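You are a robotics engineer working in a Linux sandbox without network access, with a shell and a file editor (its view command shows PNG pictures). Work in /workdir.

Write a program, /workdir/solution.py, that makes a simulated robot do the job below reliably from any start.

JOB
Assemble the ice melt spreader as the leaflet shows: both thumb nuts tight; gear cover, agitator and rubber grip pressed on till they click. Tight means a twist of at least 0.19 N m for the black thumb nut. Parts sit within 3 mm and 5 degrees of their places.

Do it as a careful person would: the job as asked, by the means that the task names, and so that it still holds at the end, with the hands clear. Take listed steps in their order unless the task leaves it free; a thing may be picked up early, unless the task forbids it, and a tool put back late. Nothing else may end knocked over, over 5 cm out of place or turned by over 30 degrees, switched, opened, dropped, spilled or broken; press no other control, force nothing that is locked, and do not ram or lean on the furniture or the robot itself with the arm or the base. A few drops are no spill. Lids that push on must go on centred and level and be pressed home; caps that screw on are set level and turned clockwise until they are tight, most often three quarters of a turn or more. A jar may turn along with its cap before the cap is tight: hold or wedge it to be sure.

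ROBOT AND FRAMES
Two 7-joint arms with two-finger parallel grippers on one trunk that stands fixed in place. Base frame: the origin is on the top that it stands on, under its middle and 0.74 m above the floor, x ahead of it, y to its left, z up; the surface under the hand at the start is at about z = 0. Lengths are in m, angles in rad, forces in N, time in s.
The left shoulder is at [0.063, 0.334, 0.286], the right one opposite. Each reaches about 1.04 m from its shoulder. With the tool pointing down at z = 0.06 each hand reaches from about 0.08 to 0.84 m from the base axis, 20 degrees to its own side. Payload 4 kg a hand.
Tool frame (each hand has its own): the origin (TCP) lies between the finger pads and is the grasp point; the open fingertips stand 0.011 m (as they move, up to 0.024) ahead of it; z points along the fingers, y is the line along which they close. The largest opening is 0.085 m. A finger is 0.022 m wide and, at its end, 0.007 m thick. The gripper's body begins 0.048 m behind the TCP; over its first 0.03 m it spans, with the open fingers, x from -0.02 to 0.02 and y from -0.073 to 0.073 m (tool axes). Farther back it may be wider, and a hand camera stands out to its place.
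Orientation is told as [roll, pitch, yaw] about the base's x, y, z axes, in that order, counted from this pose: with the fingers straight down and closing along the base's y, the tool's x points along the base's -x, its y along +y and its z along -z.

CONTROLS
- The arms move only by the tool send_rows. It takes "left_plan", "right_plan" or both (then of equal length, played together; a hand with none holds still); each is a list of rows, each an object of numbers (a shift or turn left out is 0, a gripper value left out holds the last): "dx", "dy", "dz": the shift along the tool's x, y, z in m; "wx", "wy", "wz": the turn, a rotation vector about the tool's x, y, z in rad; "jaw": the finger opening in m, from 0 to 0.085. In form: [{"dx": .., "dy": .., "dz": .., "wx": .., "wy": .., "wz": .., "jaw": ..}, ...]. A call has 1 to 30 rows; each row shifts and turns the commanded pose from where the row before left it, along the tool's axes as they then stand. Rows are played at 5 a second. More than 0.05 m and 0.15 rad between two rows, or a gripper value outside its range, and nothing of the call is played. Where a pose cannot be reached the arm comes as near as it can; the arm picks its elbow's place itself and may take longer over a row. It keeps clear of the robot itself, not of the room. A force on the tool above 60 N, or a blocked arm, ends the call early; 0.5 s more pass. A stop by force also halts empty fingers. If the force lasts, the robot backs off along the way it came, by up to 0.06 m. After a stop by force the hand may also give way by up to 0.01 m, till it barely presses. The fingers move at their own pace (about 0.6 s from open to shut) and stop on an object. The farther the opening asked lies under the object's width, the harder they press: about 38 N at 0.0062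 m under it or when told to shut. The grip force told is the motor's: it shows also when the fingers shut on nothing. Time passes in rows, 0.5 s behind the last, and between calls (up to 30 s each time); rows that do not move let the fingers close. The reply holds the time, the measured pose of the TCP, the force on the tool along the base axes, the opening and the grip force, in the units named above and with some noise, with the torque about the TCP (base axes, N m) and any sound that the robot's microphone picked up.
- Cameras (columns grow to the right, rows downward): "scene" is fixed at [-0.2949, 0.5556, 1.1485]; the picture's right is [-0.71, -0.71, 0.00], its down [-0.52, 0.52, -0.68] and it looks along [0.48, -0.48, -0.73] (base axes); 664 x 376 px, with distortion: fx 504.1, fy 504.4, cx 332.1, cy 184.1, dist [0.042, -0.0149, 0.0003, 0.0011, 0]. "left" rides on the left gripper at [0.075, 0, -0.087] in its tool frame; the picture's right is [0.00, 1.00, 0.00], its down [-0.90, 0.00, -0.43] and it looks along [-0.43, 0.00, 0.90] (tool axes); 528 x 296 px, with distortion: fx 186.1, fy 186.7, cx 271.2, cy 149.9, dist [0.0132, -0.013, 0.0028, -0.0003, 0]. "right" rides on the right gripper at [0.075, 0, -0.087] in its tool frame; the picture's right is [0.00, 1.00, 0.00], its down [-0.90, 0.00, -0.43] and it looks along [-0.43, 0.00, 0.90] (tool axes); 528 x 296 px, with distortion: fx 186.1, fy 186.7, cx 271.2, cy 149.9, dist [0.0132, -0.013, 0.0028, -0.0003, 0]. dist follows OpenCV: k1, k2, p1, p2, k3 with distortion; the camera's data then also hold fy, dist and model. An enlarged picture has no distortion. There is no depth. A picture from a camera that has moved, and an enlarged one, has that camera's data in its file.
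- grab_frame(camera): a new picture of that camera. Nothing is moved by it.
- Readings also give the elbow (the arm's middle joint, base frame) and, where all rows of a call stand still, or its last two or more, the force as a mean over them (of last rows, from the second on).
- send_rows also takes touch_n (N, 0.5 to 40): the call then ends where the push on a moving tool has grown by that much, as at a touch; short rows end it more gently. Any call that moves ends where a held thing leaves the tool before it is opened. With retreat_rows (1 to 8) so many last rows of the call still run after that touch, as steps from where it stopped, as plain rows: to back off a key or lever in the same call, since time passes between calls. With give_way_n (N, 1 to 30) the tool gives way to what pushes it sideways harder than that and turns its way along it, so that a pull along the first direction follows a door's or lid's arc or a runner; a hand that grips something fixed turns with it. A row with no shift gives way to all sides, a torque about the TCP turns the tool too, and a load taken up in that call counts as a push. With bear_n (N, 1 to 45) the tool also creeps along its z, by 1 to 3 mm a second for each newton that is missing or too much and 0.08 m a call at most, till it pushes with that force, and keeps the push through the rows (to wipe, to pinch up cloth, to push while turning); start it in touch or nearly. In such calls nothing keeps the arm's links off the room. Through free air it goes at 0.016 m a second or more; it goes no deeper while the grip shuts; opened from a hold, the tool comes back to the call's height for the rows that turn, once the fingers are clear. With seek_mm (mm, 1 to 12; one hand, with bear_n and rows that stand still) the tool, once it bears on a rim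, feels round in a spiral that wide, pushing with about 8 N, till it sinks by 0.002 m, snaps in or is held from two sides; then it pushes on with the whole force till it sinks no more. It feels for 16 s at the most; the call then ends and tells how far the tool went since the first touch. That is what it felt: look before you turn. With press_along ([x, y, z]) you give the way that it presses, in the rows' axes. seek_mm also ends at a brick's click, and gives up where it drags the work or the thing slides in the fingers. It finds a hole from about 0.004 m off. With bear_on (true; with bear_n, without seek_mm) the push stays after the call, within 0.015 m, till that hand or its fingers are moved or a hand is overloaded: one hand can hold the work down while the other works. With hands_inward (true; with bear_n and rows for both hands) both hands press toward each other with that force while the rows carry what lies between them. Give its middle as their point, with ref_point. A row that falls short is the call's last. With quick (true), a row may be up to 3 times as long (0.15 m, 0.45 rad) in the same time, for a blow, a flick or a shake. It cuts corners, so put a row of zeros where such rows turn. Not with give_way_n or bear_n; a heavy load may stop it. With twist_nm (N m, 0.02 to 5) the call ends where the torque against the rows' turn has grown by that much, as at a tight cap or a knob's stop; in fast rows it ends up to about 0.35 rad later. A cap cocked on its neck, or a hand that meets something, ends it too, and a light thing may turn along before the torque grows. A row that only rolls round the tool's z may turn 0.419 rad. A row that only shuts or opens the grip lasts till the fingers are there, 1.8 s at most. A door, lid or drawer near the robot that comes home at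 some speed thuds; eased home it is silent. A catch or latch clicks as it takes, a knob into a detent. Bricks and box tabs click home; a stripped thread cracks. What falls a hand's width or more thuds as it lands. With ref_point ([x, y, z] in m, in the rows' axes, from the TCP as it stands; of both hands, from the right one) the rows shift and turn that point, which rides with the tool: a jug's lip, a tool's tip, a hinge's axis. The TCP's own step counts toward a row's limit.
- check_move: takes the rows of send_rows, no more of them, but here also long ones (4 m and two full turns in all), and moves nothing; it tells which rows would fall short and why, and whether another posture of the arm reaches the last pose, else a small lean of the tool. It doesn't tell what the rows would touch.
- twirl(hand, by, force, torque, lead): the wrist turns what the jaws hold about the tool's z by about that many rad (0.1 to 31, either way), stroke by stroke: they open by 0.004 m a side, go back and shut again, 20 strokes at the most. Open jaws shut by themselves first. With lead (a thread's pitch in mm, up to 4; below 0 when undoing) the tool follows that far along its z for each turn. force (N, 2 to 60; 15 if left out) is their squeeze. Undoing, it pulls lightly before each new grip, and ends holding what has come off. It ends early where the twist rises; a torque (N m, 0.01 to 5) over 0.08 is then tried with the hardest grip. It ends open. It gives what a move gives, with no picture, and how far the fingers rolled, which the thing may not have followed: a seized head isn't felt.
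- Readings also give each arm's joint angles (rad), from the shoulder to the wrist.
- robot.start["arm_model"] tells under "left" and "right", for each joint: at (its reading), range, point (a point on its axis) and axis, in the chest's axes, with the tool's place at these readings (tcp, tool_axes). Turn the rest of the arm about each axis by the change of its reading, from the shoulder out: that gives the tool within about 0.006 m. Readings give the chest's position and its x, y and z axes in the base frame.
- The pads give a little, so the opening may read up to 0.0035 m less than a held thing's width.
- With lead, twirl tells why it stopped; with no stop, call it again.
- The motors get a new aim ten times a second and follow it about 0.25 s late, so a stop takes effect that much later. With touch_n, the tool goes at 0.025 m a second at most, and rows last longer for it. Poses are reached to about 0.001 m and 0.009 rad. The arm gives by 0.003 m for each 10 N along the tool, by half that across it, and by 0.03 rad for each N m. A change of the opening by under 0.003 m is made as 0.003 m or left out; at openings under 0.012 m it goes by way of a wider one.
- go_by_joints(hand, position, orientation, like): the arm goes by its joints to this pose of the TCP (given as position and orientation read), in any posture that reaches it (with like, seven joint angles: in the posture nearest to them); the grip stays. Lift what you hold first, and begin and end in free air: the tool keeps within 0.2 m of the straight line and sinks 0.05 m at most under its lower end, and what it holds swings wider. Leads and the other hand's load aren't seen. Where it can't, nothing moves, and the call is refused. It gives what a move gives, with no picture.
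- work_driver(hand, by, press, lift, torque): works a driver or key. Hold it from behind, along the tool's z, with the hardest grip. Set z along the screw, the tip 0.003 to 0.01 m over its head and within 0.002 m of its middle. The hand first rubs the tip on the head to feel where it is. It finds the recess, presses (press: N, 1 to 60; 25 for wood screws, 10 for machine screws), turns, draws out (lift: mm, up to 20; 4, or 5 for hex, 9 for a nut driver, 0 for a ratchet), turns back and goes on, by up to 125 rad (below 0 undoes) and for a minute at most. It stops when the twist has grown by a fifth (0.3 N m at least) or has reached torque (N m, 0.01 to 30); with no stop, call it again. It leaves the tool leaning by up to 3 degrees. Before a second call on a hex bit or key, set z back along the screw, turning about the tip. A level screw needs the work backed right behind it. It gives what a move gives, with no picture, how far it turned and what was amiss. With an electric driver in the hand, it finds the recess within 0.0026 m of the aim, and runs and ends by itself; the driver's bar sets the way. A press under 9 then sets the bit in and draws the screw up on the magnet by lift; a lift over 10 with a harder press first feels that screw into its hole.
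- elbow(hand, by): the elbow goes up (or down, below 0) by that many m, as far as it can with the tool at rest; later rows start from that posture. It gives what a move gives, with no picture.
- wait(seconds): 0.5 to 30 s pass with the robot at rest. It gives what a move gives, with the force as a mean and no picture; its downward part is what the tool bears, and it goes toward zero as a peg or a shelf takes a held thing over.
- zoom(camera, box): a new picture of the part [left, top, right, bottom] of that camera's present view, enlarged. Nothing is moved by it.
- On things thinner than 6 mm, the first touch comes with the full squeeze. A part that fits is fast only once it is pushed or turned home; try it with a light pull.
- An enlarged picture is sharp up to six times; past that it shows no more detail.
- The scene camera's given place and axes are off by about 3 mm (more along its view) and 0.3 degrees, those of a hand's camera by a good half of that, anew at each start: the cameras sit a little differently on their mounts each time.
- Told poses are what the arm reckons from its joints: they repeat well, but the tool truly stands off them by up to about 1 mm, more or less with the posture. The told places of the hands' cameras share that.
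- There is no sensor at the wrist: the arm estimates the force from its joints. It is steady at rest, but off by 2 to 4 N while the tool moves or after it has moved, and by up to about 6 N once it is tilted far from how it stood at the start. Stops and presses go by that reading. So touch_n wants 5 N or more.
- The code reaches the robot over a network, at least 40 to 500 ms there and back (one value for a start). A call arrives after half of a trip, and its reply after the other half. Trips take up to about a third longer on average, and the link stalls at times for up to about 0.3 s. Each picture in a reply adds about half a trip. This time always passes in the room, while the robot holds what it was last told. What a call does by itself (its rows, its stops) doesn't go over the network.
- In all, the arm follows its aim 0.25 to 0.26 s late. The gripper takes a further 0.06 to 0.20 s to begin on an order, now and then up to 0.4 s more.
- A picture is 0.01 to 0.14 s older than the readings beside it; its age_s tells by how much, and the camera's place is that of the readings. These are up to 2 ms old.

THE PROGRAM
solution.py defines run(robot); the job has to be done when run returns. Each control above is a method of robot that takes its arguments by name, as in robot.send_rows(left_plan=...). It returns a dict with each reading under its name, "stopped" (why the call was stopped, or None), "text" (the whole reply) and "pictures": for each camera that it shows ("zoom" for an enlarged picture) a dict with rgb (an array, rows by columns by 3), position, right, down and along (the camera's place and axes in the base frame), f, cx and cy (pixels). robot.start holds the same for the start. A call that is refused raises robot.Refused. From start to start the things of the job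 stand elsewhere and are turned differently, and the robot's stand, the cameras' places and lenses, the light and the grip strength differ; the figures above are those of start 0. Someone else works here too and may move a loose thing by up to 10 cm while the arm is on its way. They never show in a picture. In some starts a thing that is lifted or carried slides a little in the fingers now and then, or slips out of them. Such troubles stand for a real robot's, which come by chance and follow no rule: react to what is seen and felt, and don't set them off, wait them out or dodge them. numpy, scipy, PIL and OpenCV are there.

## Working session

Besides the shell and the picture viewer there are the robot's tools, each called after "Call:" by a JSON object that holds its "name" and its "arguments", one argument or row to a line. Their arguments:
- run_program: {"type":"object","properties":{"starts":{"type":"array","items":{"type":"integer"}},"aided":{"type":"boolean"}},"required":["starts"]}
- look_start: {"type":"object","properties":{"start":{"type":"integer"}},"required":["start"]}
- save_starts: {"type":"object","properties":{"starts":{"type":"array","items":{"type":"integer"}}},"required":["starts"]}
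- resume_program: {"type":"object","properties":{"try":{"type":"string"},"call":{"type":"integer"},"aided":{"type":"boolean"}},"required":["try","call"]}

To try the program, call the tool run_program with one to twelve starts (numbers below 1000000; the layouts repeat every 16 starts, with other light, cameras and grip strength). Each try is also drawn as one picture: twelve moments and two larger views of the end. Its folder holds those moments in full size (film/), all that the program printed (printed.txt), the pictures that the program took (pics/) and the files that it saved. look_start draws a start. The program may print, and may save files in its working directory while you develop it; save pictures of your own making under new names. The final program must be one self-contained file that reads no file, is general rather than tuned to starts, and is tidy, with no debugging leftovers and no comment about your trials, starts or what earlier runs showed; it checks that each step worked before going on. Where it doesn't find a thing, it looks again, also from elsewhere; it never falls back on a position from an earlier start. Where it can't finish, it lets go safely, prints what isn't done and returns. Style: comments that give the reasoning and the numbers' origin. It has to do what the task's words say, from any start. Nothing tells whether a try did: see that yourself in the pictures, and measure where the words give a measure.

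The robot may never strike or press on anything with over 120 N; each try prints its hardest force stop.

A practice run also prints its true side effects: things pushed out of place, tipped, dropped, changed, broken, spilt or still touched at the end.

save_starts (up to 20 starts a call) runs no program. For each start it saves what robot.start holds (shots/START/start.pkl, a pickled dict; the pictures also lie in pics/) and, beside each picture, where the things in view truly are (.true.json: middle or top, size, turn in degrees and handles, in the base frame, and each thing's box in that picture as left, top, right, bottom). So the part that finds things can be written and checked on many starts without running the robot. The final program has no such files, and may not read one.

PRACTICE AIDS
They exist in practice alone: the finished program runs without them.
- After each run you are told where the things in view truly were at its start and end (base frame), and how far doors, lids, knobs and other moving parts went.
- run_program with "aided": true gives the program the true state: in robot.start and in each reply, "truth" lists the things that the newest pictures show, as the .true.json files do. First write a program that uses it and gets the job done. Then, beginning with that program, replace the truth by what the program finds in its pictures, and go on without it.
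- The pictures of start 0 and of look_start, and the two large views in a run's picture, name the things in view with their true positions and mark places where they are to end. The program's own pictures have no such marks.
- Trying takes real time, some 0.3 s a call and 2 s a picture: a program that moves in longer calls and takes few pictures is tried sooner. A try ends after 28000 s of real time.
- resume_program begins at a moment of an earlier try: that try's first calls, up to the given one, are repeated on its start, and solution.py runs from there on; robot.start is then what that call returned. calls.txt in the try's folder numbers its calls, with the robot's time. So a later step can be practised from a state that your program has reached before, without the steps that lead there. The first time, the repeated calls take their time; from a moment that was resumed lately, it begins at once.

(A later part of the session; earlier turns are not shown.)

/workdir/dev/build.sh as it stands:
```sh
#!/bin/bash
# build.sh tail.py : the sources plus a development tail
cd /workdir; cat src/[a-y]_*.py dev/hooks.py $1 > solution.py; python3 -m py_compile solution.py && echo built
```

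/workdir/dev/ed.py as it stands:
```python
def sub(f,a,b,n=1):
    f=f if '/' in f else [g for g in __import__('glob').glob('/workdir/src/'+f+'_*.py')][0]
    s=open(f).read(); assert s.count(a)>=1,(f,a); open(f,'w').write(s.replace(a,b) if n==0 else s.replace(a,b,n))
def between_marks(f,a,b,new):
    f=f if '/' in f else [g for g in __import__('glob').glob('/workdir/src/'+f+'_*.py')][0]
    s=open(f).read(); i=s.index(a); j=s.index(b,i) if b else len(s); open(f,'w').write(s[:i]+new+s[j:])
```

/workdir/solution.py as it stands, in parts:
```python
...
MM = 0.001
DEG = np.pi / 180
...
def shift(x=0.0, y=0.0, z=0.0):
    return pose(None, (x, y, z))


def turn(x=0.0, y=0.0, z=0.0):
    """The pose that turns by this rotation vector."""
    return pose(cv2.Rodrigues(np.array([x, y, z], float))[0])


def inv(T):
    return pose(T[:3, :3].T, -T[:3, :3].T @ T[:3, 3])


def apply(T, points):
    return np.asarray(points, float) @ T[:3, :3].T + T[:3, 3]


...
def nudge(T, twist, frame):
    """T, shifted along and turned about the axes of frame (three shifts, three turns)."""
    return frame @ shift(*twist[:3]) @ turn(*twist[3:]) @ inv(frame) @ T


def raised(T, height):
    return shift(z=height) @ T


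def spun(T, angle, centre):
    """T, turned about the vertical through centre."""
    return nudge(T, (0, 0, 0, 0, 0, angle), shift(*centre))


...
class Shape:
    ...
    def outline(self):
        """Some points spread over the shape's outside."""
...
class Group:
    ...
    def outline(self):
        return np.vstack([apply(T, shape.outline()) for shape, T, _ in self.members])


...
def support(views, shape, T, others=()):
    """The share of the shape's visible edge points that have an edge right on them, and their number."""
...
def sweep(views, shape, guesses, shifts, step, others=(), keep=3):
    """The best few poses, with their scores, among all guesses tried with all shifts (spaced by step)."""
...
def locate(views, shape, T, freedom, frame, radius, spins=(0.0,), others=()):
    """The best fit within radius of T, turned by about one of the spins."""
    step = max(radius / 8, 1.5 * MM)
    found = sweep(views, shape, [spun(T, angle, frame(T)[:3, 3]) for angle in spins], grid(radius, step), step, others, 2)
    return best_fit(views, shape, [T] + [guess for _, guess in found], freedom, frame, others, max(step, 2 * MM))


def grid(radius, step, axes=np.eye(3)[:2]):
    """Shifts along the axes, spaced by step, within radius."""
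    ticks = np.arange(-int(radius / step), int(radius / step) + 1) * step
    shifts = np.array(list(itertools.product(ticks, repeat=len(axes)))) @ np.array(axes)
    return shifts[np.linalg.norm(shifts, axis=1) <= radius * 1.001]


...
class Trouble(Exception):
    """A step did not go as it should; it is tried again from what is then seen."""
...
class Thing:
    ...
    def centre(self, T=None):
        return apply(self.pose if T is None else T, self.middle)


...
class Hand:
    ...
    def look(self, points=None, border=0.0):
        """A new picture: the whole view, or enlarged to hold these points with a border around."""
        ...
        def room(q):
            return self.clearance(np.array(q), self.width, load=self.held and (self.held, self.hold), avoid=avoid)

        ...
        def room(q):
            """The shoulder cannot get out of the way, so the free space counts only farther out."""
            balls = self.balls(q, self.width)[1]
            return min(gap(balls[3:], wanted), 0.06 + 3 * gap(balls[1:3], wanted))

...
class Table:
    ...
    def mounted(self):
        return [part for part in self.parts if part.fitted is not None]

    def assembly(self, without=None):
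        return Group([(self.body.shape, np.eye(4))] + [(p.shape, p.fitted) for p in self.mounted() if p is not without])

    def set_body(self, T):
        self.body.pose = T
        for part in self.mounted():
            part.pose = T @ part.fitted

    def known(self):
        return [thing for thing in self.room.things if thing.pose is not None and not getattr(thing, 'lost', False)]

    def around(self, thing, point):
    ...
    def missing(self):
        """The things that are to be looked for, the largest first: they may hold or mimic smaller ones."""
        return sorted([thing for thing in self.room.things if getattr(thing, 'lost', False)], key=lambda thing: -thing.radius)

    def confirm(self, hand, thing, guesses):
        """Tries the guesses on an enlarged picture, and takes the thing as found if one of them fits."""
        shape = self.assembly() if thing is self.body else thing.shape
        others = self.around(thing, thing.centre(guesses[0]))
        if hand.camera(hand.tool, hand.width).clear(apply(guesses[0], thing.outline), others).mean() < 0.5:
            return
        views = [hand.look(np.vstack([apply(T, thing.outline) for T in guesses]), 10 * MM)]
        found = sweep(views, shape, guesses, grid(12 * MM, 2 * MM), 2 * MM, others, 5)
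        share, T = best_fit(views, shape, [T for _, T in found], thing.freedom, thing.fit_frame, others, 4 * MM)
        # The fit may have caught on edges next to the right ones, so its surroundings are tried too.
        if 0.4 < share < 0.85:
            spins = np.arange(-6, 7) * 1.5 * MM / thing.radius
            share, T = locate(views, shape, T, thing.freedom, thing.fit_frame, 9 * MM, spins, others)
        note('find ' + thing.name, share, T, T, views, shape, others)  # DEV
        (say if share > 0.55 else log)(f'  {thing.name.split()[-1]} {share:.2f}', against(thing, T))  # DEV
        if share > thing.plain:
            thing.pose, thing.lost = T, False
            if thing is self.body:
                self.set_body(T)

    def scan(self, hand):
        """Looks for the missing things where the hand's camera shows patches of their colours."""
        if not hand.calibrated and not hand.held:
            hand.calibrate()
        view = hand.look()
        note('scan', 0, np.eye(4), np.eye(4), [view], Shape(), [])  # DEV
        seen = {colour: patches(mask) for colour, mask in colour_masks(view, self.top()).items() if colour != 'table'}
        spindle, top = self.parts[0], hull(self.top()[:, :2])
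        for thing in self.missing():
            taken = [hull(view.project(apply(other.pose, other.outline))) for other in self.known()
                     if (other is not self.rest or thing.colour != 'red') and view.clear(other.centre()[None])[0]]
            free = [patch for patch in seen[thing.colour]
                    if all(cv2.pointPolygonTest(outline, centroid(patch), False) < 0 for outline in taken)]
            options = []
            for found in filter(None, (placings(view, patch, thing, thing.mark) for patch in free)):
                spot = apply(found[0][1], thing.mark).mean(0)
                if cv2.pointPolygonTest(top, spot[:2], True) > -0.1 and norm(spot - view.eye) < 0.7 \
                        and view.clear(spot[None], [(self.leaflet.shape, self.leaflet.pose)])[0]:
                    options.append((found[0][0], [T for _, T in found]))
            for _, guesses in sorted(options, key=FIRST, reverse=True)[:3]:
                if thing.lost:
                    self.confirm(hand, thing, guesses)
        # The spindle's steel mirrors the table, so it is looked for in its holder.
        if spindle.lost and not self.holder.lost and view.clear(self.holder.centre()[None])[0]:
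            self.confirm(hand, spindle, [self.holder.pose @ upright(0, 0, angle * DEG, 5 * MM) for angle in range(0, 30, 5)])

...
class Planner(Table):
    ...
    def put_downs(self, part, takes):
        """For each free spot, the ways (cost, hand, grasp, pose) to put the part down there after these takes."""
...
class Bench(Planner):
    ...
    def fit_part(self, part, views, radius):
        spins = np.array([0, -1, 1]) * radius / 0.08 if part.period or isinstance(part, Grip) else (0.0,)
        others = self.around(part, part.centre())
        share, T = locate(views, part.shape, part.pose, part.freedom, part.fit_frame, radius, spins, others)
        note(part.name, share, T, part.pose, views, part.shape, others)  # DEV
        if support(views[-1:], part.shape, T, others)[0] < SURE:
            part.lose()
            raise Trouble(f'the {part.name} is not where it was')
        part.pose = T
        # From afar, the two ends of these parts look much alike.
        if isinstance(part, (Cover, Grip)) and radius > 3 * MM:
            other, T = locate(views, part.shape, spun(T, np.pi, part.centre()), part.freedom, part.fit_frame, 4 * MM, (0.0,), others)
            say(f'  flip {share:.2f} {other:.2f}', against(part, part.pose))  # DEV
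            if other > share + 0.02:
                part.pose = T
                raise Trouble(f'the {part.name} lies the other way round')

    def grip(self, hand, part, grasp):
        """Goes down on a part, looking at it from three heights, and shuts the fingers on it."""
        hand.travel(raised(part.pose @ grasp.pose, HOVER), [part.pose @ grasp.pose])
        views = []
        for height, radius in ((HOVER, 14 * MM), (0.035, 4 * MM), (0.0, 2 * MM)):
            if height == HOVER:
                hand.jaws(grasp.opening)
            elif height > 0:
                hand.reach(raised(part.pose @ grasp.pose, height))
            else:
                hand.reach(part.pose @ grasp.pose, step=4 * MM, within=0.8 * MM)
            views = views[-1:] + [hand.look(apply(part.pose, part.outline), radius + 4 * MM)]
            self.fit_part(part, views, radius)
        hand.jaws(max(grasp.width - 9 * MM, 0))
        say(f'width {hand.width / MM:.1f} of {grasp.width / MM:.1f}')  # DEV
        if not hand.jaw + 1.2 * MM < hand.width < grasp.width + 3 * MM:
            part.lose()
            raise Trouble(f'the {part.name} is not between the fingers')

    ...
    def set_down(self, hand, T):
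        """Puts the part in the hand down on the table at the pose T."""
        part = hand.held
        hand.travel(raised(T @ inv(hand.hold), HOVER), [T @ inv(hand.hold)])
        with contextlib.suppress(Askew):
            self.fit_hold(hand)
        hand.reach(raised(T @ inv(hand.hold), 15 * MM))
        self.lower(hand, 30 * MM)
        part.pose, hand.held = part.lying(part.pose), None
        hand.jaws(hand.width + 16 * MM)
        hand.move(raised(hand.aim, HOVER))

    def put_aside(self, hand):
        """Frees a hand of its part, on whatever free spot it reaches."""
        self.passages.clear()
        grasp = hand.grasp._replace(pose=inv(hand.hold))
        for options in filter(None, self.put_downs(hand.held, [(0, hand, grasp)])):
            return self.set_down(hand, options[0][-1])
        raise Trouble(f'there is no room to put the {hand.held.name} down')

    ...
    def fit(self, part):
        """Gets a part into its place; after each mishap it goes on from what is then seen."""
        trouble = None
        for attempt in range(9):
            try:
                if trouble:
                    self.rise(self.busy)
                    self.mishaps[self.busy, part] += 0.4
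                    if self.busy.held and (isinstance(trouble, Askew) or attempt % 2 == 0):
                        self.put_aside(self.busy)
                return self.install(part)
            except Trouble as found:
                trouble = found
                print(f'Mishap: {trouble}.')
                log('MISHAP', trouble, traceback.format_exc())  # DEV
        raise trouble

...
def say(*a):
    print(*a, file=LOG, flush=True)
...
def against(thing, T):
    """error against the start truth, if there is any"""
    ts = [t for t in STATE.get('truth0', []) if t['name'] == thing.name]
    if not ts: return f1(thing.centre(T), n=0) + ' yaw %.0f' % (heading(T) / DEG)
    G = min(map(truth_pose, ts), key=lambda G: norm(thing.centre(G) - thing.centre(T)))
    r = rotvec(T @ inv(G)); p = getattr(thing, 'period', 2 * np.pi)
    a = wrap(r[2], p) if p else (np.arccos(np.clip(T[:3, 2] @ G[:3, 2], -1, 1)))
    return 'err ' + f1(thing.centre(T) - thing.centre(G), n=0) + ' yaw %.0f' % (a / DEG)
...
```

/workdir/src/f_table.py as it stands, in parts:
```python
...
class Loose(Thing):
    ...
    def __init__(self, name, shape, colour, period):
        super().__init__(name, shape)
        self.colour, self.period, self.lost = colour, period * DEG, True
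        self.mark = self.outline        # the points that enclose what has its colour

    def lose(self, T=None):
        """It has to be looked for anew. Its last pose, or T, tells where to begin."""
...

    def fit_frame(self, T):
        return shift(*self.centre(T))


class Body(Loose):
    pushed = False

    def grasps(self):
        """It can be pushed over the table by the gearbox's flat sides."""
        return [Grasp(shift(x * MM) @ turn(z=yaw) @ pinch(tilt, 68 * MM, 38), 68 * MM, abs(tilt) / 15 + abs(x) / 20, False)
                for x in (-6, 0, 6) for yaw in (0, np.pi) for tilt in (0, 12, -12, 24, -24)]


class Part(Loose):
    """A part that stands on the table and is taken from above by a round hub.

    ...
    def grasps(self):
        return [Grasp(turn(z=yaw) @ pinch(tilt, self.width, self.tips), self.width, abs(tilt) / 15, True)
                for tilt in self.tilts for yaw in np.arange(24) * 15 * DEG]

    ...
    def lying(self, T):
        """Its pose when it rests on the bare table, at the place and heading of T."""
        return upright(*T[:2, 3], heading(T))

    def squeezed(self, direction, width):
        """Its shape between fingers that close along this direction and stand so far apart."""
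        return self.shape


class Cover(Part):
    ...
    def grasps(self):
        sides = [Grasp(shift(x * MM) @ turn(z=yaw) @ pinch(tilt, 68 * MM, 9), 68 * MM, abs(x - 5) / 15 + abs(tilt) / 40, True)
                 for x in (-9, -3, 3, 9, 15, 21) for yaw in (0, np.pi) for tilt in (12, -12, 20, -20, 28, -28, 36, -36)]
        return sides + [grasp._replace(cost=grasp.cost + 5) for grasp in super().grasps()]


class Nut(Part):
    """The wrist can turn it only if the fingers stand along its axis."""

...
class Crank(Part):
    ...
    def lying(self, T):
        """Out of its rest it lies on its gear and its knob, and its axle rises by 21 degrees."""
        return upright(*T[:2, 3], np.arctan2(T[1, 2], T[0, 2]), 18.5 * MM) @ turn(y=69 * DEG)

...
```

```bash
cd /workdir; cat dev/ed.py; cp -r src bak/src_ctx9; cat > /tmp/e.py <<'EOF'
exec(open('/workdir/dev/ed.py').read())
# C: a lost assembly
sub('g', """        return [thing for thing in self.room.things if thing.pose is not None and not getattr(thing, 'lost', False)]
""", """        astray = self.mounted() if self.body.lost else []
        return [thing for thing in self.room.things
                if thing.pose is not None and not getattr(thing, 'lost', False) and thing not in astray]
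""")
sub('g', """        for thing in self.missing():
            taken =""", """        if self.body.lost and self.mounted():
            # The parts on it hide its colour, so it is looked for by its edges, around where it stood.
            spins = [spun(self.body.pose, angle, self.body.centre()) for angle in np.arange(60) * 6 * DEG]
            self.confirm(hand, self.body, [T for _, T in sweep([view], self.assembly(), spins, grid(0.12, 6 * MM), 6 * MM)])
        for thing in self.missing():
            taken =""")
# D: twins
sub('g', """    def confirm(self, hand, thing, guesses):""", """    def right_way_round(self, thing, shape, views, T, others):
        \"\"\"Of the pose T and its look-alike, the one that the pictures so far have favoured in sum.\"\"\"
        twin = thing.twin(T)
        if twin is not None:
            twin = locate(views, shape, twin, thing.freedom, thing.fit_frame, 4 * MM, (0.0,), others)[1]
            thing.lead += support(views, shape, T, others)[0] - support(views, shape, twin, others)[0]
            say(f'  flip lead {thing.lead:.2f}', against(thing, T))  # DEV
        T, thing.lead = twin if thing.lead < 0 else T, abs(thing.lead)
        return T

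    def confirm(self, hand, thing, guesses):""")
sub('g', """        views = [hand.look(np.vstack([apply(T, thing.outline) for T in guesses]), 10 * MM)]""",
"""        views = [hand.look(np.vstack([apply(T, shape.outline()) for T in guesses]), 10 * MM)]""")
sub('g', """            thing.pose, thing.lost = T, False
            if thing is self.body:
                self.set_body(T)
""", """            thing.lost, thing.lead = False, 0.0
            thing.pose = self.right_way_round(thing, shape, views, T, others)
            if thing is self.body:
                self.set_body(thing.pose)
""")
sub('f', """        self.mark = self.outline        # the points that enclose what has its colour
""", """        self.mark = self.outline        # the points that enclose what has its colour
        self.lead = 0.0                 # by what share of its edges its pose has beaten the look-alike
""")
sub('f', """    def fit_frame(self, T):
        return shift(*self.centre(T))


class Body(Loose):
    pushed = False
""", """    def fit_frame(self, T):
        return shift(*self.centre(T))

    def twin(self, T):
        \"\"\"Another pose in which it looks much like it does at T, if there is one.\"\"\"
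        return None


class Body(Loose):
    pushed = False
    plain = 0.68        # it has many edges, so chance matches fewer of them

    def twin(self, T):
        return T @ turn(z=np.pi)
""")
sub('f', """        return sides + [grasp._replace(cost=grasp.cost + 5) for grasp in super().grasps()]
""", """        return sides + [grasp._replace(cost=grasp.cost + 5) for grasp in super().grasps()]

    def twin(self, T):
        return nudge(T, (0, 0, 0, 0, 0, np.pi), T @ shift(*self.middle))
""")
sub('f', """    def squeezed(self, direction, width):
        \"\"\"The hollow""", """    def twin(self, T):
        return nudge(T, (0, 0, 0, np.pi, 0, 0), T @ shift(*self.middle))

    def squeezed(self, direction, width):
        \"\"\"The hollow""")
between_marks('i', "        # From afar, the two ends", "    def grip(self", """        # Closer by, the fingers hide the ends by which a part differs from its look-alike.
        if radius > 10 * MM and part.fitted is None:
            part.pose = self.right_way_round(part, part.shape, views, T, others)
            if part.pose is not T:
                raise Trouble(f'the {part.name} lies the other way round')

""")
sub('i', """        part.pose, hand.held = part.lying(part.pose), None
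""", """        part.pose, part.lead, hand.held = part.lying(part.pose), 0.0, None
""")
# G
sub('i', """        grasp = hand.grasp._replace(pose=inv(hand.hold))
        for options in filter(None, self.put_downs(hand.held, [(0, hand, grasp)])):
            return self.set_down(hand, options[0][-1])
""", """        lying = hand.held.lying(hand.held.pose)
        # If the part has slid up or swung, the fingertips reach the table first, and it is let go just above.
        for height in (0, 6 * MM, 12 * MM):
            grasp = hand.grasp._replace(pose=inv(lying) @ raised(lying, height) @ inv(hand.hold))
            for options in filter(None, self.put_downs(hand.held, [(0, hand, grasp)])):
                return self.set_down(hand, raised(options[0][-1], height))
""")
# H
sub('i', "self.mishaps[self.busy, part] += 0.4", "self.mishaps[self.busy, part] += 0.4 + self.mishaps[self.busy, part]")
EOF
python3 /tmp/e.py; grep -n "fitted" src/f_table.py | head; dev/build.sh dev/tail0.py; python3 -c "import ast;ast.parse(open('solution.py').read())"
```

```text
def sub(f,a,b,n=1):
    f=f if '/' in f else [g for g in __import__('glob').glob('/workdir/src/'+f+'_*.py')][0]
    s=open(f).read(); assert s.count(a)>=1,(f,a); open(f,'w').write(s.replace(a,b) if n==0 else s.replace(a,b,n))
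def between_marks(f,a,b,new):
    f=f if '/' in f else [g for g in __import__('glob').glob('/workdir/src/'+f+'_*.py')][0]
    s=open(f).read(); i=s.index(a); j=s.index(b,i) if b else len(s); open(f,'w').write(s[:i]+new+s[j:])
97:        self.fitted = None      # its pose in the body's frame once it is in
102:        height = np.inf if self.fitted is None else self.fitted[2, 3] - self.seat[2, 3]
148:        return self.fitted is not None and self.fitted[2, 3] - self.seat[2, 3] < self.guides[0] + 2 * MM
built
```

```bash
cd /workdir; cat > /tmp/e.py <<'EOF'
exec(open('/workdir/dev/ed.py').read())
sub('f', """        self.lead = 0.0                 # by""", """        self.fitted = None              # its pose in the body's frame once it is mounted there
        self.lead = 0.0                 # by""")
sub('f', """        self.fitted = None      # its pose in the body's frame once it is in
""", "")
EOF
python3 /tmp/e.py; dev/build.sh dev/tail0.py
```

```text
built
```

Call:
{"name": "run_program", "arguments": {
  "starts": [312,313,314,315,316,317,318,319,320,321,322,323],
  "aided": true
}}

```text
start 312: the program ran to its end; ended at 1387 s after 665 calls; force stops 0; side effects: none; picture: runs/063_start312/film.png
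truly, at the start (base frame, m): spreader body middle [0.4, -0.126, 0.061], turned 60.0 degrees; gear spindle middle [0.259, 0.079, 0.064], turned -11.0 degrees; gear crank middle [0.652, -0.151, 0.038], turned -42.0 degrees; spinner disc middle [0.214, -0.038, 0.011], turned 120.0 degrees; hopper deck middle [0.228, 0.262, 0.009], turned -122.0 degrees; flow disc middle [0.189, -0.16, 0.01], turned -36.0 degrees; hopper middle [0.53, -0.308, 0.04], turned 169.0 degrees; lump sieve middle [0.238, -0.413, 0.012], turned 33.0 degrees; gear cover middle [0.211, -0.259, 0.018], turned -144.0 degrees; black thumb nut middle [0.169, 0.046, 0.008], turned 27.0 degrees; black thumb nut middle [0.347, 0.039, 0.008], turned -102.0 degrees; agitator middle [0.477, -0.429, 0.009], turned -39.0 degrees; rubber grip middle [0.793, -0.18, 0.015], turned -105.0 degrees; spreader leaflet middle [0.53, 0.138, 0.133], turned -45.0 degrees; spindle holder middle [0.259, 0.079, 0.008], turned -11.0 degrees
truly, at the end (base frame, m): spreader body middle [0.4, -0.124, 0.061], turned 57.0 degrees; gear spindle middle [0.414, -0.102, 0.084], turned -74.0 degrees; gear crank middle [0.446, -0.052, 0.038], turned 58.0 degrees; spinner disc middle [0.414, -0.102, 0.097], turned -35.0 degrees; hopper deck middle [0.414, -0.102, 0.118], turned 57.0 degrees; flow disc middle [0.414, -0.102, 0.123], turned 56.0 degrees; hopper middle [0.414, -0.102, 0.154], turned -155.0 degrees; lump sieve middle [0.414, -0.102, 0.184], turned 57.0 degrees; gear cover middle [0.418, -0.096, 0.068], turned 57.0 degrees; black thumb nut middle [0.408, -0.037, 0.121], turned -96.0 degrees; black thumb nut middle [0.419, -0.167, 0.121], turned -113.0 degrees; agitator middle [0.414, -0.102, 0.142], turned 59.0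 degrees; rubber grip middle [0.357, -0.189, 0.073], turned -68.0 degrees; spreader leaflet middle [0.53, 0.138, 0.133], turned -45.0 degrees; crank rest middle [0.642, -0.142, 0.027], turned -42.0 degrees; spindle holder middle [0.259, 0.079, 0.008], turned -11.0 degrees
Mishap: the hopper deck has slipped out.
Mishap: the agitator is turned.
The spreader is assembled.

start 313: the program ran to its end; ended at 1379 s after 690 calls; force stops 0; side effects: none; picture: runs/063_start313/film.png
truly, at the start (base frame, m): spreader body middle [0.353, -0.068, 0.061], turned 4.0 degrees; gear spindle middle [0.465, 0.05, 0.064], turned -124.0 degrees; gear crank middle [0.324, -0.373, 0.025], turned -153.0 degrees; spinner disc middle [0.235, 0.106, 0.011], turned -106.0 degrees; hopper deck middle [0.535, 0.25, 0.009], turned -144.0 degrees; flow disc middle [0.369, 0.186, 0.01], turned 39.0 degrees; hopper middle [0.542, -0.5, 0.04], turned -125.0 degrees; lump sieve middle [0.192, -0.513, 0.012], turned -13.0 degrees; gear cover middle [0.177, -0.13, 0.018], turned 79.0 degrees; black thumb nut middle [0.527, -0.076, 0.008], turned 162.0 degrees; black thumb nut middle [0.485, -0.17, 0.008], turned 38.0 degrees; agitator middle [0.459, -0.241, 0.009], turned -176.0 degrees; rubber grip middle [0.284, -0.17, 0.015], turned 2.0 degrees; crank rest middle [0.51, -0.297, 0.027], turned -90.0 degrees; spindle holder middle [0.465, 0.05, 0.008], turned -124.0 degrees; spreader leaflet middle [0.674, -0.1, 0.133], turned -90.0 degrees
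truly, at the end (base frame, m): spreader body middle [0.348, -0.07, 0.061], turned -1.0 degrees; gear spindle middle [0.374, -0.07, 0.084], turned -149.0 degrees; gear crank middle [0.433, -0.072, 0.038], turned -1.0 degrees; spinner disc middle [0.374, -0.07, 0.097], turned -92.0 degrees; hopper deck middle [0.374, -0.07, 0.118], turned 179.0 degrees; flow disc middle [0.374, -0.07, 0.123], turned 178.0 degrees; hopper middle [0.374, -0.07, 0.154], turned -126.0 degrees; lump sieve middle [0.374, -0.069, 0.184], turned 149.0 degrees; gear cover middle [0.381, -0.07, 0.068], turned -1.0 degrees; black thumb nut middle [0.427, -0.031, 0.121], turned 158.0 degrees; black thumb nut middle [0.321, -0.109, 0.121], turned -12.0 degrees; agitator middle [0.374, -0.07, 0.142], turned -1.0 degrees; rubber grip middle [0.27, -0.069, 0.073], turned 134.0 degrees; spindle holder middle [0.465, 0.05, 0.008], turned -124.0 degrees; spreader leaflet middle [0.674, -0.1, 0.133], turned -90.0 degrees; crank rest middle [0.51, -0.297, 0.027], turned -90.0 degrees
Mishap: the gear crank has slipped out.
Mishap: the rubber grip lies the other way round.
Mishap: the rubber grip lies the other way round.
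Mishap: the lump sieve is turned.
The spreader is assembled.

start 314: the program ran to its end; ended at 1713 s after 707 calls; force stops 0; side effects: none; picture: runs/063_start314/film.png
truly, at the start (base frame, m): spreader body middle [0.4, -0.168, 0.061], turned -109.0 degrees; gear spindle middle [0.503, 0.039, 0.064], turned -86.0 degrees; gear crank middle [0.199, -0.24, 0.025], turned 175.0 degrees; spinner disc middle [0.221, 0.18, 0.011], turned 71.0 degrees; hopper deck middle [0.406, 0.196, 0.009], turned 63.0 degrees; flow disc middle [0.229, -0.009, 0.01], turned 118.0 degrees; hopper middle [0.634, -0.573, 0.04], turned 59.0 degrees; lump sieve middle [0.36, -0.553, 0.012], turned 31.0 degrees; gear cover middle [0.402, 0.003, 0.018], turned 26.0 degrees; black thumb nut middle [0.374, -0.342, 0.008], turned -139.0 degrees; black thumb nut middle [0.181, -0.164, 0.008], turned 174.0 degrees; agitator middle [0.241, -0.37, 0.009], turned 122.0 degrees; rubber grip middle [0.475, -0.227, 0.015], turned 14.0 degrees; spreader leaflet middle [0.663, -0.104, 0.133], turned -90.0 degrees; spindle holder middle [0.503, 0.039, 0.008], turned -86.0 degrees; crank rest middle [0.51, -0.347, 0.027], turned -90.0 degrees
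truly, at the end (base frame, m): spreader body middle [0.402, -0.168, 0.061], turned -110.0 degrees; gear spindle middle [0.393, -0.192, 0.084], turned 69.0 degrees; gear crank middle [0.372, -0.249, 0.038], turned -110.0 degrees; spinner disc middle [0.393, -0.192, 0.097], turned -111.0 degrees; hopper deck middle [0.392, -0.193, 0.118], turned -110.0 degrees; flow disc middle [0.393, -0.192, 0.123], turned 71.0 degrees; hopper middle [0.393, -0.192, 0.154], turned -66.0 degrees; lump sieve middle [0.393, -0.192, 0.184], turned 99.0 degrees; gear cover middle [0.391, -0.199, 0.068], turned -110.0 degrees; black thumb nut middle [0.374, -0.13, 0.121], turned -92.0 degrees; black thumb nut middle [0.413, -0.255, 0.121], turned -142.0 degrees; agitator middle [0.393, -0.192, 0.142], turned 70.0 degrees; rubber grip middle [0.429, -0.095, 0.073], turned 115.0 degrees; crank rest middle [0.51, -0.347, 0.027], turned -90.0 degrees; spreader leaflet middle [0.663, -0.104, 0.133], turned -90.0 degrees; spindle holder middle [0.503, 0.039, 0.008], turned -86.0 degrees
Mishap: the gear spindle is turned.
Mishap: the hopper deck has slipped out.
The spreader is assembled.

start 315: the program ran to its end; ended at 1288 s after 588 calls; force stops 0; side effects: none; picture: runs/063_start315/film.png
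truly, at the start (base frame, m): spreader body middle [0.44, 0.129, 0.061], turned 118.0 degrees; gear spindle middle [0.499, 0.389, 0.064], turned -72.0 degrees; gear crank middle [0.458, -0.052, 0.038], turned -69.0 degrees; spinner disc middle [0.206, 0.519, 0.011], turned 6.0 degrees; hopper deck middle [0.575, 0.587, 0.009], turned -111.0 degrees; flow disc middle [0.261, 0.406, 0.01], turned 63.0 degrees; hopper middle [0.461, -0.27, 0.04], turned -90.0 degrees; lump sieve middle [0.24, 0.022, 0.012], turned 89.0 degrees; gear cover middle [0.227, 0.278, 0.018], turned 73.0 degrees; black thumb nut middle [0.307, 0.169, 0.008], turned -27.0 degrees; black thumb nut middle [0.377, -0.017, 0.008], turned 126.0 degrees; agitator middle [0.33, -0.186, 0.009], turned -79.0 degrees; rubber grip middle [0.209, 0.161, 0.015], turned 164.0 degrees; crank rest middle [0.453, -0.04, 0.027], turned -69.0 degrees; spindle holder middle [0.499, 0.389, 0.008], turned -72.0 degrees; spreader leaflet middle [0.667, 0.135, 0.133], turned -89.0 degrees
truly, at the end (base frame, m): spreader body middle [0.438, 0.128, 0.061], turned 113.0 degrees; gear spindle middle [0.427, 0.153, 0.084], turned -98.0 degrees; gear crank middle [0.405, 0.208, 0.038], turned 112.0 degrees; spinner disc middle [0.428, 0.153, 0.097], turned -66.0 degrees; hopper deck middle [0.428, 0.153, 0.118], turned -68.0 degrees; flow disc middle [0.428, 0.153, 0.123], turned 114.0 degrees; hopper middle [0.427, 0.153, 0.154], turned 123.0 degrees; lump sieve middle [0.428, 0.153, 0.184], turned 112.0 degrees; gear cover middle [0.425, 0.159, 0.068], turned 113.0 degrees; black thumb nut middle [0.484, 0.12, 0.121], turned 71.0 degrees; black thumb nut middle [0.371, 0.185, 0.121], turned -65.0 degrees; agitator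 middle [0.427, 0.153, 0.142], turned 113.0 degrees; rubber grip middle [0.467, 0.056, 0.073], turned -82.0 degrees; spreader leaflet middle [0.667, 0.135, 0.133], turned -89.0 degrees; crank rest middle [0.453, -0.04, 0.027], turned -69.0 degrees; spindle holder middle [0.499, 0.389, 0.008], turned -72.0 degrees
Mishap: the lump sieve is turned.
The spreader is assembled.

start 316: the program ran to its end; ended at 1530 s after 760 calls; force stops 0; side effects: none; picture: runs/063_start316/film.png
truly, at the start (base frame, m): spreader body middle [0.262, -0.124, 0.061], turned 66.0 degrees; gear spindle middle [0.166, 0.037, 0.064], turned -53.0 degrees; gear crank middle [0.296, -0.457, 0.025], turned -139.0 degrees; spinner disc middle [0.061, 0.172, 0.011], turned 125.0 degrees; hopper deck middle [0.237, 0.298, 0.009], turned -156.0 degrees; flow disc middle [0.407, -0.193, 0.01], turned -153.0 degrees; hopper middle [0.695, -0.384, 0.04], turned -156.0 degrees; lump sieve middle [0.525, -0.469, 0.012], turned -64.0 degrees; gear cover middle [0.098, -0.09, 0.018], turned 134.0 degrees; black thumb nut middle [0.171, -0.347, 0.008], turned -178.0 degrees; black thumb nut middle [0.404, -0.039, 0.008], turned 116.0 degrees; agitator middle [0.283, -0.282, 0.009], turned -91.0 degrees; rubber grip middle [0.461, -0.349, 0.015], turned -118.0 degrees; spreader leaflet middle [0.523, 0.06, 0.133], turned -44.0 degrees; crank rest middle [0.535, -0.168, 0.027], turned -45.0 degrees
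truly, at the end (base frame, m): spreader body middle [0.255, -0.097, 0.061], turned 62.0 degrees; gear crank middle [0.295, -0.022, 0.038], turned 62.0 degrees; spinner disc middle [0.267, -0.075, 0.097], turned 153.0 degrees; hopper deck middle [0.267, -0.074, 0.118], turned 62.0 degrees; flow disc middle [0.267, -0.075, 0.123], turned 61.0 degrees; hopper middle [0.267, -0.074, 0.154], turned 77.0 degrees; lump sieve middle [0.267, -0.074, 0.184], turned -148.0 degrees; gear cover middle [0.27, -0.068, 0.068], turned 62.0 degrees; black thumb nut middle [0.255, -0.01, 0.121], turned -125.0 degrees; black thumb nut middle [0.278, -0.139, 0.121], turned -33.0 degrees; agitator middle [0.267, -0.074, 0.142], turned -117.0 degrees; rubber grip middle [0.219, -0.167, 0.073], turned -60.0 degrees; spindle holder middle [0.165, 0.037, 0.008], turned -53.0 degrees; spreader leaflet middle [0.523, 0.06, 0.133], turned -44.0 degrees; crank rest middle [0.535, -0.168, 0.027], turned -45.0 degrees
Mishap: the gear cover is not where it was.
Mishap: the spinner disc is turned.
Mishap: the black thumb nut does not get tight.
Mishap: the lump sieve has slipped out.
Mishap: the lump sieve is turned.
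The spreader is assembled.

start 317: the program ran to its end; ended at 1211 s after 924 calls; force stops 0; side effects: none; picture: runs/063_start317/film.png
truly, at the start (base frame, m): spreader body middle [0.265, -0.3, 0.061], turned 3.0 degrees; gear spindle middle [0.543, -0.023, 0.064], turned -121.0 degrees; gear crank middle [0.189, -0.394, 0.025], turned 179.0 degrees; spinner disc middle [0.254, 0.085, 0.011], turned 139.0 degrees; hopper deck middle [0.409, 0.108, 0.009], turned 175.0 degrees; flow disc middle [0.371, -0.019, 0.01], turned -125.0 degrees; hopper middle [0.576, -0.663, 0.04], turned -145.0 degrees; lump sieve middle [0.28, -0.572, 0.012], turned -119.0 degrees; gear cover middle [0.35, -0.119, 0.018], turned 40.0 degrees; black thumb nut middle [0.21, -0.035, 0.008], turned -33.0 degrees; black thumb nut middle [0.444, -0.147, 0.008], turned 119.0 degrees; agitator middle [0.492, -0.208, 0.009], turned 102.0 degrees; rubber grip middle [0.423, -0.482, 0.015], turned -84.0 degrees; crank rest middle [0.51, -0.447, 0.027], turned -90.0 degrees; spindle holder middle [0.543, -0.023, 0.008], turned -121.0 degrees; spreader leaflet middle [0.671, -0.313, 0.133], turned -86.0 degrees
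truly, at the end (base frame, m): spreader body middle [0.265, -0.3, 0.061], turned 3.0 degrees; gear spindle middle [0.291, -0.298, 0.084], turned -147.0 degrees; gear crank middle [0.542, 0.162, 0.013], turned 37.0 degrees; spinner disc middle [0.254, 0.085, 0.011], turned 139.0 degrees; hopper deck middle [0.409, 0.108, 0.009], turned 175.0 degrees; flow disc middle [0.371, -0.019, 0.01], turned -125.0 degrees; hopper middle [0.576, -0.663, 0.04], turned -145.0 degrees; lump sieve middle [0.28, -0.572, 0.012], turned -119.0 degrees; gear cover middle [0.35, -0.119, 0.018], turned 40.0 degrees; black thumb nut middle [0.21, -0.035, 0.008], turned -33.0 degrees; black thumb nut middle [0.444, -0.147, 0.008], turned 119.0 degrees; agitator middle [0.492, -0.208, 0.009], turned 102.0 degrees; rubber grip middle [0.423, -0.482, 0.015], turned -84.0 degrees; spindle holder middle [0.543, -0.023, 0.008], turned -121.0 degrees; crank rest middle [0.51, -0.447, 0.027], turned -90.0 degrees
Mishap: the gear crank has slipped out.
Mishap: the gear crank is not to be found.
Mishap: the gear crank is not where it was.
Mishap: the gear crank is not to be found.
Mishap: the gear crank is not to be found.
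Mishap: the gear crank is not to be found.
Mishap: the gear crank is not to be found.
Mishap: the gear crank is not to be found.
Mishap: the gear crank is not to be found.
Given up, as the gear crank is not to be found. Not fitted: gear crank, gear cover, spinner disc, hopper deck, black thumb nut, black thumb nut, flow disc, agitator, rubber grip, hopper, lump sieve.

start 318: the program ran to its end; ended at 1516 s after 623 calls; force stops 0; side effects: none; picture: runs/063_start318/film.png
truly, at the start (base frame, m): spreader body middle [0.299, -0.155, 0.061], turned -34.0 degrees; gear spindle middle [0.307, 0.055, 0.064], turned -69.0 degrees; gear crank middle [0.382, -0.559, 0.025], turned -141.0 degrees; spinner disc middle [0.166, -0.048, 0.011], turned -131.0 degrees; hopper deck middle [0.096, 0.133, 0.009], turned -179.0 degrees; flow disc middle [0.509, -0.168, 0.01], turned 179.0 degrees; hopper middle [0.726, -0.342, 0.04], turned -35.0 degrees; lump sieve middle [0.537, -0.507, 0.012], turned -112.0 degrees; gear cover middle [0.08, -0.132, 0.018], turned 59.0 degrees; black thumb nut middle [0.286, -0.338, 0.008], turned -28.0 degrees; black thumb nut middle [0.321, -0.419, 0.008], turned -126.0 degrees; agitator middle [0.443, -0.13, 0.009], turned 110.0 degrees; rubber grip middle [0.385, -0.393, 0.015], turned -53.0 degrees; spreader leaflet middle [0.555, 0.029, 0.133], turned -45.0 degrees; crank rest middle [0.606, -0.238, 0.027], turned -45.0 degrees; spindle holder middle [0.307, 0.055, 0.008], turned -69.0 degrees
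truly, at the end (base frame, m): spreader body middle [0.3, -0.154, 0.061], turned -37.0 degrees; gear spindle middle [0.32, -0.17, 0.084], turned 82.0 degrees; gear crank middle [0.368, -0.206, 0.038], turned -37.0 degrees; spinner disc middle [0.32, -0.17, 0.097], turned -37.0 degrees; hopper deck middle [0.32, -0.169, 0.118], turned 143.0 degrees; flow disc middle [0.32, -0.17, 0.123], turned 143.0 degrees; hopper middle [0.321, -0.17, 0.154], turned -177.0 degrees; lump sieve middle [0.322, -0.17, 0.184], turned 113.0 degrees; gear cover middle [0.326, -0.174, 0.068], turned -37.0 degrees; black thumb nut middle [0.386, -0.169, 0.121], turned -15.0 degrees; black thumb nut middle [0.255, -0.171, 0.121], turned -16.0 degrees; agitator middle [0.32, -0.17, 0.142], turned -36.0 degrees; rubber grip middle [0.237, -0.108, 0.073], turned 98.0 degrees; spindle holder middle [0.307, 0.055, 0.008], turned -69.0 degrees; spreader leaflet middle [0.555, 0.029, 0.133], turned -45.0 degrees; crank rest middle [0.606, -0.238, 0.027], turned -45.0 degrees
The spreader is assembled.

start 319: the program ran to its end; ended at 1568 s after 667 calls; force stops 0; side effects: none; picture: runs/063_start319/film.png
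truly, at the start (base frame, m): spreader body middle [0.169, 0.162, 0.061], turned 121.0 degrees; gear spindle middle [0.404, 0.359, 0.064], turned -91.0 degrees; gear crank middle [0.274, -0.107, 0.025], turned 106.0 degrees; spinner disc middle [0.202, 0.586, 0.011], turned 117.0 degrees; hopper deck middle [0.471, 0.49, 0.009], turned -84.0 degrees; flow disc middle [0.368, 0.214, 0.01], turned -112.0 degrees; hopper middle [0.343, -0.313, 0.04], turned -72.0 degrees; lump sieve middle [0.062, -0.153, 0.012], turned -90.0 degrees; gear cover middle [0.177, 0.338, 0.018], turned 88.0 degrees; black thumb nut middle [0.224, 0.008, 0.008], turned -38.0 degrees; black thumb nut middle [0.204, 0.443, 0.008], turned 111.0 degrees; agitator middle [0.301, 0.109, 0.009], turned 124.0 degrees; rubber grip middle [0.31, -0.013, 0.015], turned 0.0 degrees; crank rest middle [0.41, -0.047, 0.027], turned -90.0 degrees; spindle holder middle [0.404, 0.359, 0.008], turned -91.0 degrees; spreader leaflet middle [0.572, 0.15, 0.133], turned -92.0 degrees
truly, at the end (base frame, m): spreader body middle [0.168, 0.16, 0.061], turned 167.0 degrees; gear spindle middle [0.143, 0.165, 0.084], turned -134.0 degrees; gear crank middle [0.085, 0.179, 0.038], turned 167.0 degrees; spinner disc middle [0.143, 0.166, 0.097], turned -9.0 degrees; hopper deck middle [0.144, 0.166, 0.118], turned 167.0 degrees; flow disc middle [0.143, 0.166, 0.123], turned -14.0 degrees; hopper middle [0.143, 0.165, 0.154], turned -176.0 degrees; lump sieve middle [0.143, 0.166, 0.184], turned -73.0 degrees; gear cover middle [0.136, 0.167, 0.068], turned 167.0 degrees; black thumb nut middle [0.203, 0.193, 0.121], turned -169.0 degrees; black thumb nut middle [0.083, 0.138, 0.121], turned 40.0 degrees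; agitator middle [0.143, 0.165, 0.142], turned -13.0 degrees; rubber grip middle [0.244, 0.143, 0.073], turned 7.0 degrees; spindle holder middle [0.404, 0.359, 0.008], turned -91.0 degrees; crank rest middle [0.41, -0.047, 0.027], turned -90.0 degrees
The spreader is assembled.

start 320: the program ran to its end; ended at 1675 s after 713 calls; force stops 0; side effects: none; picture: runs/063_start320/film.png
truly, at the start (base frame, m): spreader body middle [0.309, -0.196, 0.061], turned -92.0 degrees; gear spindle middle [0.467, -0.07, 0.064], turned -58.0 degrees; gear crank middle [0.263, -0.377, 0.025], turned 137.0 degrees; hopper deck middle [0.501, 0.118, 0.009], turned 27.0 degrees; flow disc middle [0.347, -0.012, 0.01], turned 160.0 degrees; hopper middle [0.523, -0.592, 0.04], turned 112.0 degrees; lump sieve middle [0.305, -0.511, 0.012], turned -122.0 degrees; gear cover middle [0.242, 0.029, 0.018], turned 12.0 degrees; black thumb nut middle [0.502, -0.167, 0.008], turned 109.0 degrees; black thumb nut middle [0.139, -0.34, 0.008], turned -110.0 degrees; agitator middle [0.432, -0.142, 0.009], turned -160.0 degrees; rubber grip middle [0.216, -0.149, 0.015], turned -89.0 degrees; spreader leaflet middle [0.633, -0.212, 0.133], turned -90.0 degrees; spindle holder middle [0.467, -0.07, 0.008], turned -58.0 degrees; crank rest middle [0.46, -0.397, 0.027], turned -90.0 degrees
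truly, at the end (base frame, m): spreader body middle [0.31, -0.196, 0.061], turned -94.0 degrees; gear spindle middle [0.308, -0.222, 0.084], turned -94.0 degrees; gear crank middle [0.303, -0.282, 0.038], turned -94.0 degrees; spinner disc middle [0.308, -0.223, 0.097], turned -5.0 degrees; hopper deck middle [0.307, -0.222, 0.118], turned 86.0 degrees; flow disc middle [0.308, -0.223, 0.123], turned -95.0 degrees; hopper middle [0.308, -0.222, 0.154], turned -43.0 degrees; lump sieve middle [0.307, -0.222, 0.184], turned -64.0 degrees; gear cover middle [0.307, -0.229, 0.068], turned -94.0 degrees; black thumb nut middle [0.272, -0.168, 0.121], turned 155.0 degrees; black thumb nut middle [0.344, -0.277, 0.121], turned 39.0 degrees; agitator middle [0.308, -0.222, 0.142], turned -94.0 degrees; rubber grip middle [0.315, -0.118, 0.073], turned 41.0 degrees; spindle holder middle [0.468, -0.07, 0.008], turned -58.0 degrees; crank rest middle [0.46, -0.397, 0.027], turned -90.0 degrees; spreader leaflet middle [0.633, -0.212, 0.133], turned -90.0 degrees
Mishap: the flow disc is not where it was.
Mishap: the left arm finds no free way.
Mishap: the left arm finds no free way.
The spreader is assembled.

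start 321: the program ran to its end; ended at 2333 s after 1381 calls; force stops 0; side effects: none; picture: runs/063_start321/film.png
truly, at the start (base frame, m): spreader body middle [0.43, -0.114, 0.061], turned 8.0 degrees; gear spindle middle [0.377, 0.18, 0.064], turned -91.0 degrees; gear crank middle [0.511, -0.264, 0.038], turned -86.0 degrees; spinner disc middle [0.336, 0.417, 0.011], turned -147.0 degrees; hopper deck middle [0.522, 0.261, 0.009], turned -8.0 degrees; flow disc middle [0.397, 0.038, 0.01], turned -37.0 degrees; hopper middle [0.571, -0.444, 0.04], turned -81.0 degrees; lump sieve middle [0.304, -0.509, 0.012], turned -154.0 degrees; gear cover middle [0.163, -0.013, 0.018], turned -54.0 degrees; black thumb nut middle [0.306, -0.009, 0.008], turned -158.0 degrees; black thumb nut middle [0.142, 0.163, 0.008], turned -104.0 degrees; agitator middle [0.222, -0.186, 0.009], turned 98.0 degrees; rubber grip middle [0.383, -0.334, 0.015], turned 41.0 degrees; crank rest middle [0.51, -0.251, 0.027], turned -86.0 degrees; spreader leaflet middle [0.666, -0.036, 0.133], turned -91.0 degrees; spindle holder middle [0.377, 0.18, 0.008], turned -91.0 degrees
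truly, at the end (base frame, m): spreader body middle [0.418, -0.093, 0.061], turned -6.0 degrees; gear crank middle [0.504, -0.102, 0.038], turned -7.0 degrees; spinner disc middle [0.444, -0.096, 0.097], turned -96.0 degrees; hopper deck middle [0.445, -0.096, 0.118], turned 174.0 degrees; flow disc middle [0.444, -0.096, 0.123], turned -5.0 degrees; hopper middle [0.518, -0.383, 0.048], turned -100.0 degrees; lump sieve middle [0.304, -0.509, 0.012], turned -154.0 degrees; gear cover middle [0.451, -0.097, 0.068], turned -6.0 degrees; black thumb nut middle [0.388, -0.13, 0.121], turned 37.0 degrees; black thumb nut middle [0.5, -0.062, 0.121], turned -122.0 degrees; agitator middle [0.444, -0.096, 0.142], turned -6.0 degrees; rubber grip middle [0.341, -0.085, 0.073], turned -157.0 degrees; crank rest middle [0.51, -0.251, 0.027], turned -86.0 degrees; spindle holder middle [0.377, 0.18, 0.008], turned -91.0 degrees
Mishap: the gear cover does not go on.
Mishap: the hopper has slipped out.
Mishap: the hopper is not to be found.
Mishap: the hopper is not to be found.
Mishap: the hopper is not to be found.
Mishap: the hopper is not to be found.
Mishap: the hopper is not to be found.
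Mishap: the hopper is not to be found.
Mishap: the hopper is not to be found.
Mishap: the hopper is not to be found.
Given up, as the hopper is not to be found. Not fitted: hopper, lump sieve.

start 322: the program ran to its end; ended at 1347 s after 567 calls; force stops 0; side effects: none; picture: runs/063_start322/film.png
truly, at the start (base frame, m): spreader body middle [0.373, -0.178, 0.061], turned 136.0 degrees; gear spindle middle [0.338, 0.029, 0.064], turned -47.0 degrees; gear crank middle [0.445, -0.347, 0.025], turned 31.0 degrees; spinner disc middle [0.071, 0.172, 0.011], turned -86.0 degrees; hopper deck middle [0.218, 0.238, 0.009], turned 158.0 degrees; flow disc middle [0.075, -0.097, 0.01], turned -39.0 degrees; hopper middle [0.688, -0.429, 0.04], turned 83.0 degrees; lump sieve middle [0.49, -0.629, 0.012], turned 161.0 degrees; gear cover middle [0.217, -0.021, 0.018], turned 88.0 degrees; black thumb nut middle [0.099, -0.189, 0.008], turned 57.0 degrees; black thumb nut middle [0.142, -0.063, 0.008], turned 25.0 degrees; agitator middle [0.369, -0.409, 0.009], turned -137.0 degrees; rubber grip middle [0.219, -0.361, 0.015], turned 9.0 degrees; spreader leaflet middle [0.526, 0.064, 0.133], turned -47.0 degrees; spindle holder middle [0.338, 0.029, 0.008], turned -47.0 degrees; crank rest middle [0.606, -0.238, 0.027], turned -45.0 degrees
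truly, at the end (base frame, m): spreader body middle [0.372, -0.179, 0.061], turned 133.0 degrees; gear spindle middle [0.354, -0.16, 0.084], turned 134.0 degrees; gear crank middle [0.313, -0.116, 0.038], turned 133.0 degrees; spinner disc middle [0.354, -0.16, 0.097], turned -47.0 degrees; hopper deck middle [0.354, -0.16, 0.118], turned -47.0 degrees; flow disc middle [0.354, -0.16, 0.123], turned -46.0 degrees; hopper middle [0.354, -0.16, 0.154], turned -53.0 degrees; lump sieve middle [0.355, -0.16, 0.184], turned 43.0 degrees; gear cover middle [0.35, -0.155, 0.068], turned 133.0 degrees; black thumb nut middle [0.29, -0.15, 0.121], turned -106.0 degrees; black thumb nut middle [0.419, -0.171, 0.121], turned -74.0 degrees; agitator middle [0.354, -0.16, 0.142], turned 133.0 degrees; rubber grip middle [0.426, -0.236, 0.073], turned -76.0 degrees; spindle holder middle [0.338, 0.029, 0.008], turned -47.0 degrees; spreader leaflet middle [0.526, 0.064, 0.133], turned -47.0 degrees; crank rest middle [0.606, -0.238, 0.027], turned -45.0 degrees
The spreader is assembled.

start 323: the program ran to its end; ended at 1236 s after 593 calls; force stops 0; side effects: none; picture: runs/063_start323/film.png
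truly, at the start (base frame, m): spreader body middle [0.379, 0.228, 0.061], turned 114.0 degrees; gear spindle middle [0.451, 0.389, 0.064], turned -85.0 degrees; gear crank middle [0.385, -0.115, 0.025], turned 107.0 degrees; spinner disc middle [0.228, 0.533, 0.011], turned 73.0 degrees; hopper deck middle [0.403, 0.622, 0.009], turned 61.0 degrees; flow disc middle [0.299, 0.38, 0.01], turned -178.0 degrees; hopper middle [0.623, -0.199, 0.04], turned -109.0 degrees; lump sieve middle [0.221, -0.289, 0.012], turned -26.0 degrees; gear cover middle [0.149, 0.178, 0.018], turned 155.0 degrees; black thumb nut middle [0.152, -0.002, 0.008], turned 133.0 degrees; black thumb nut middle [0.211, 0.319, 0.008], turned 116.0 degrees; agitator middle [0.519, 0.053, 0.009], turned 11.0 degrees; rubber grip middle [0.481, -0.264, 0.015], turned -5.0 degrees; spindle holder middle [0.451, 0.389, 0.008], turned -85.0 degrees; crank rest middle [0.51, -0.047, 0.027], turned -90.0 degrees; spreader leaflet middle [0.671, 0.138, 0.133], turned -90.0 degrees
truly, at the end (base frame, m): spreader body middle [0.377, 0.238, 0.061], turned 84.0 degrees; gear spindle middle [0.38, 0.264, 0.084], turned -95.0 degrees; gear crank middle [0.386, 0.324, 0.038], turned 84.0 degrees; spinner disc middle [0.38, 0.264, 0.097], turned -8.0 degrees; hopper deck middle [0.381, 0.264, 0.118], turned -96.0 degrees; flow disc middle [0.38, 0.264, 0.123], turned 81.0 degrees; hopper middle [0.623, -0.199, 0.04], turned -109.0 degrees; lump sieve middle [0.221, -0.289, 0.012], turned -26.0 degrees; gear cover middle [0.381, 0.271, 0.068], turned 84.0 degrees; black thumb nut middle [0.346, 0.32, 0.121], turned -110.0 degrees; black thumb nut middle [0.414, 0.208, 0.121], turned 137.0 degrees;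 agitator middle [0.519, 0.053, 0.009], turned 11.0 degrees; rubber grip middle [0.481, -0.264, 0.015], turned -5.0 degrees; spindle holder middle [0.451, 0.389, 0.008], turned -85.0 degrees; spreader leaflet middle [0.671, 0.138, 0.133], turned -90.0 degrees; crank rest middle [0.51, -0.047, 0.027], turned -90.0 degrees
Mishap: the right hand met something: stopped in row 4 (right hand): the force on the tool changed by as much as was asked; the commanded pose now lies on the row's line, as far along as the tool got.
Mishap: the right hand met something: stopped in row 3 (right hand): the force on the tool changed by as much as was asked; the commanded pose now lies on the row's line, as far along as the tool got.
Mishap: the gear cover lies the other way round.
Mishap: the gear cover lies the other way round.
Mishap: the flow disc is turned.
Mishap: no hand can bring the flow disc to its place.
Mishap: no hand can bring the flow disc to its place.
Mishap: no hand can bring the flow disc to its place.
Mishap: no hand can bring the flow disc to its place.
Mishap: no hand can bring the flow disc to its place.
Mishap: no hand can bring the flow disc to its place.
Mishap: no hand can bring the flow disc to its place.
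Mishap: no hand can bring the flow disc to its place.
Given up, as no hand can bring the flow disc to its place. Not fitted: flow disc, agitator, rubber grip, hopper, lump sieve.
```

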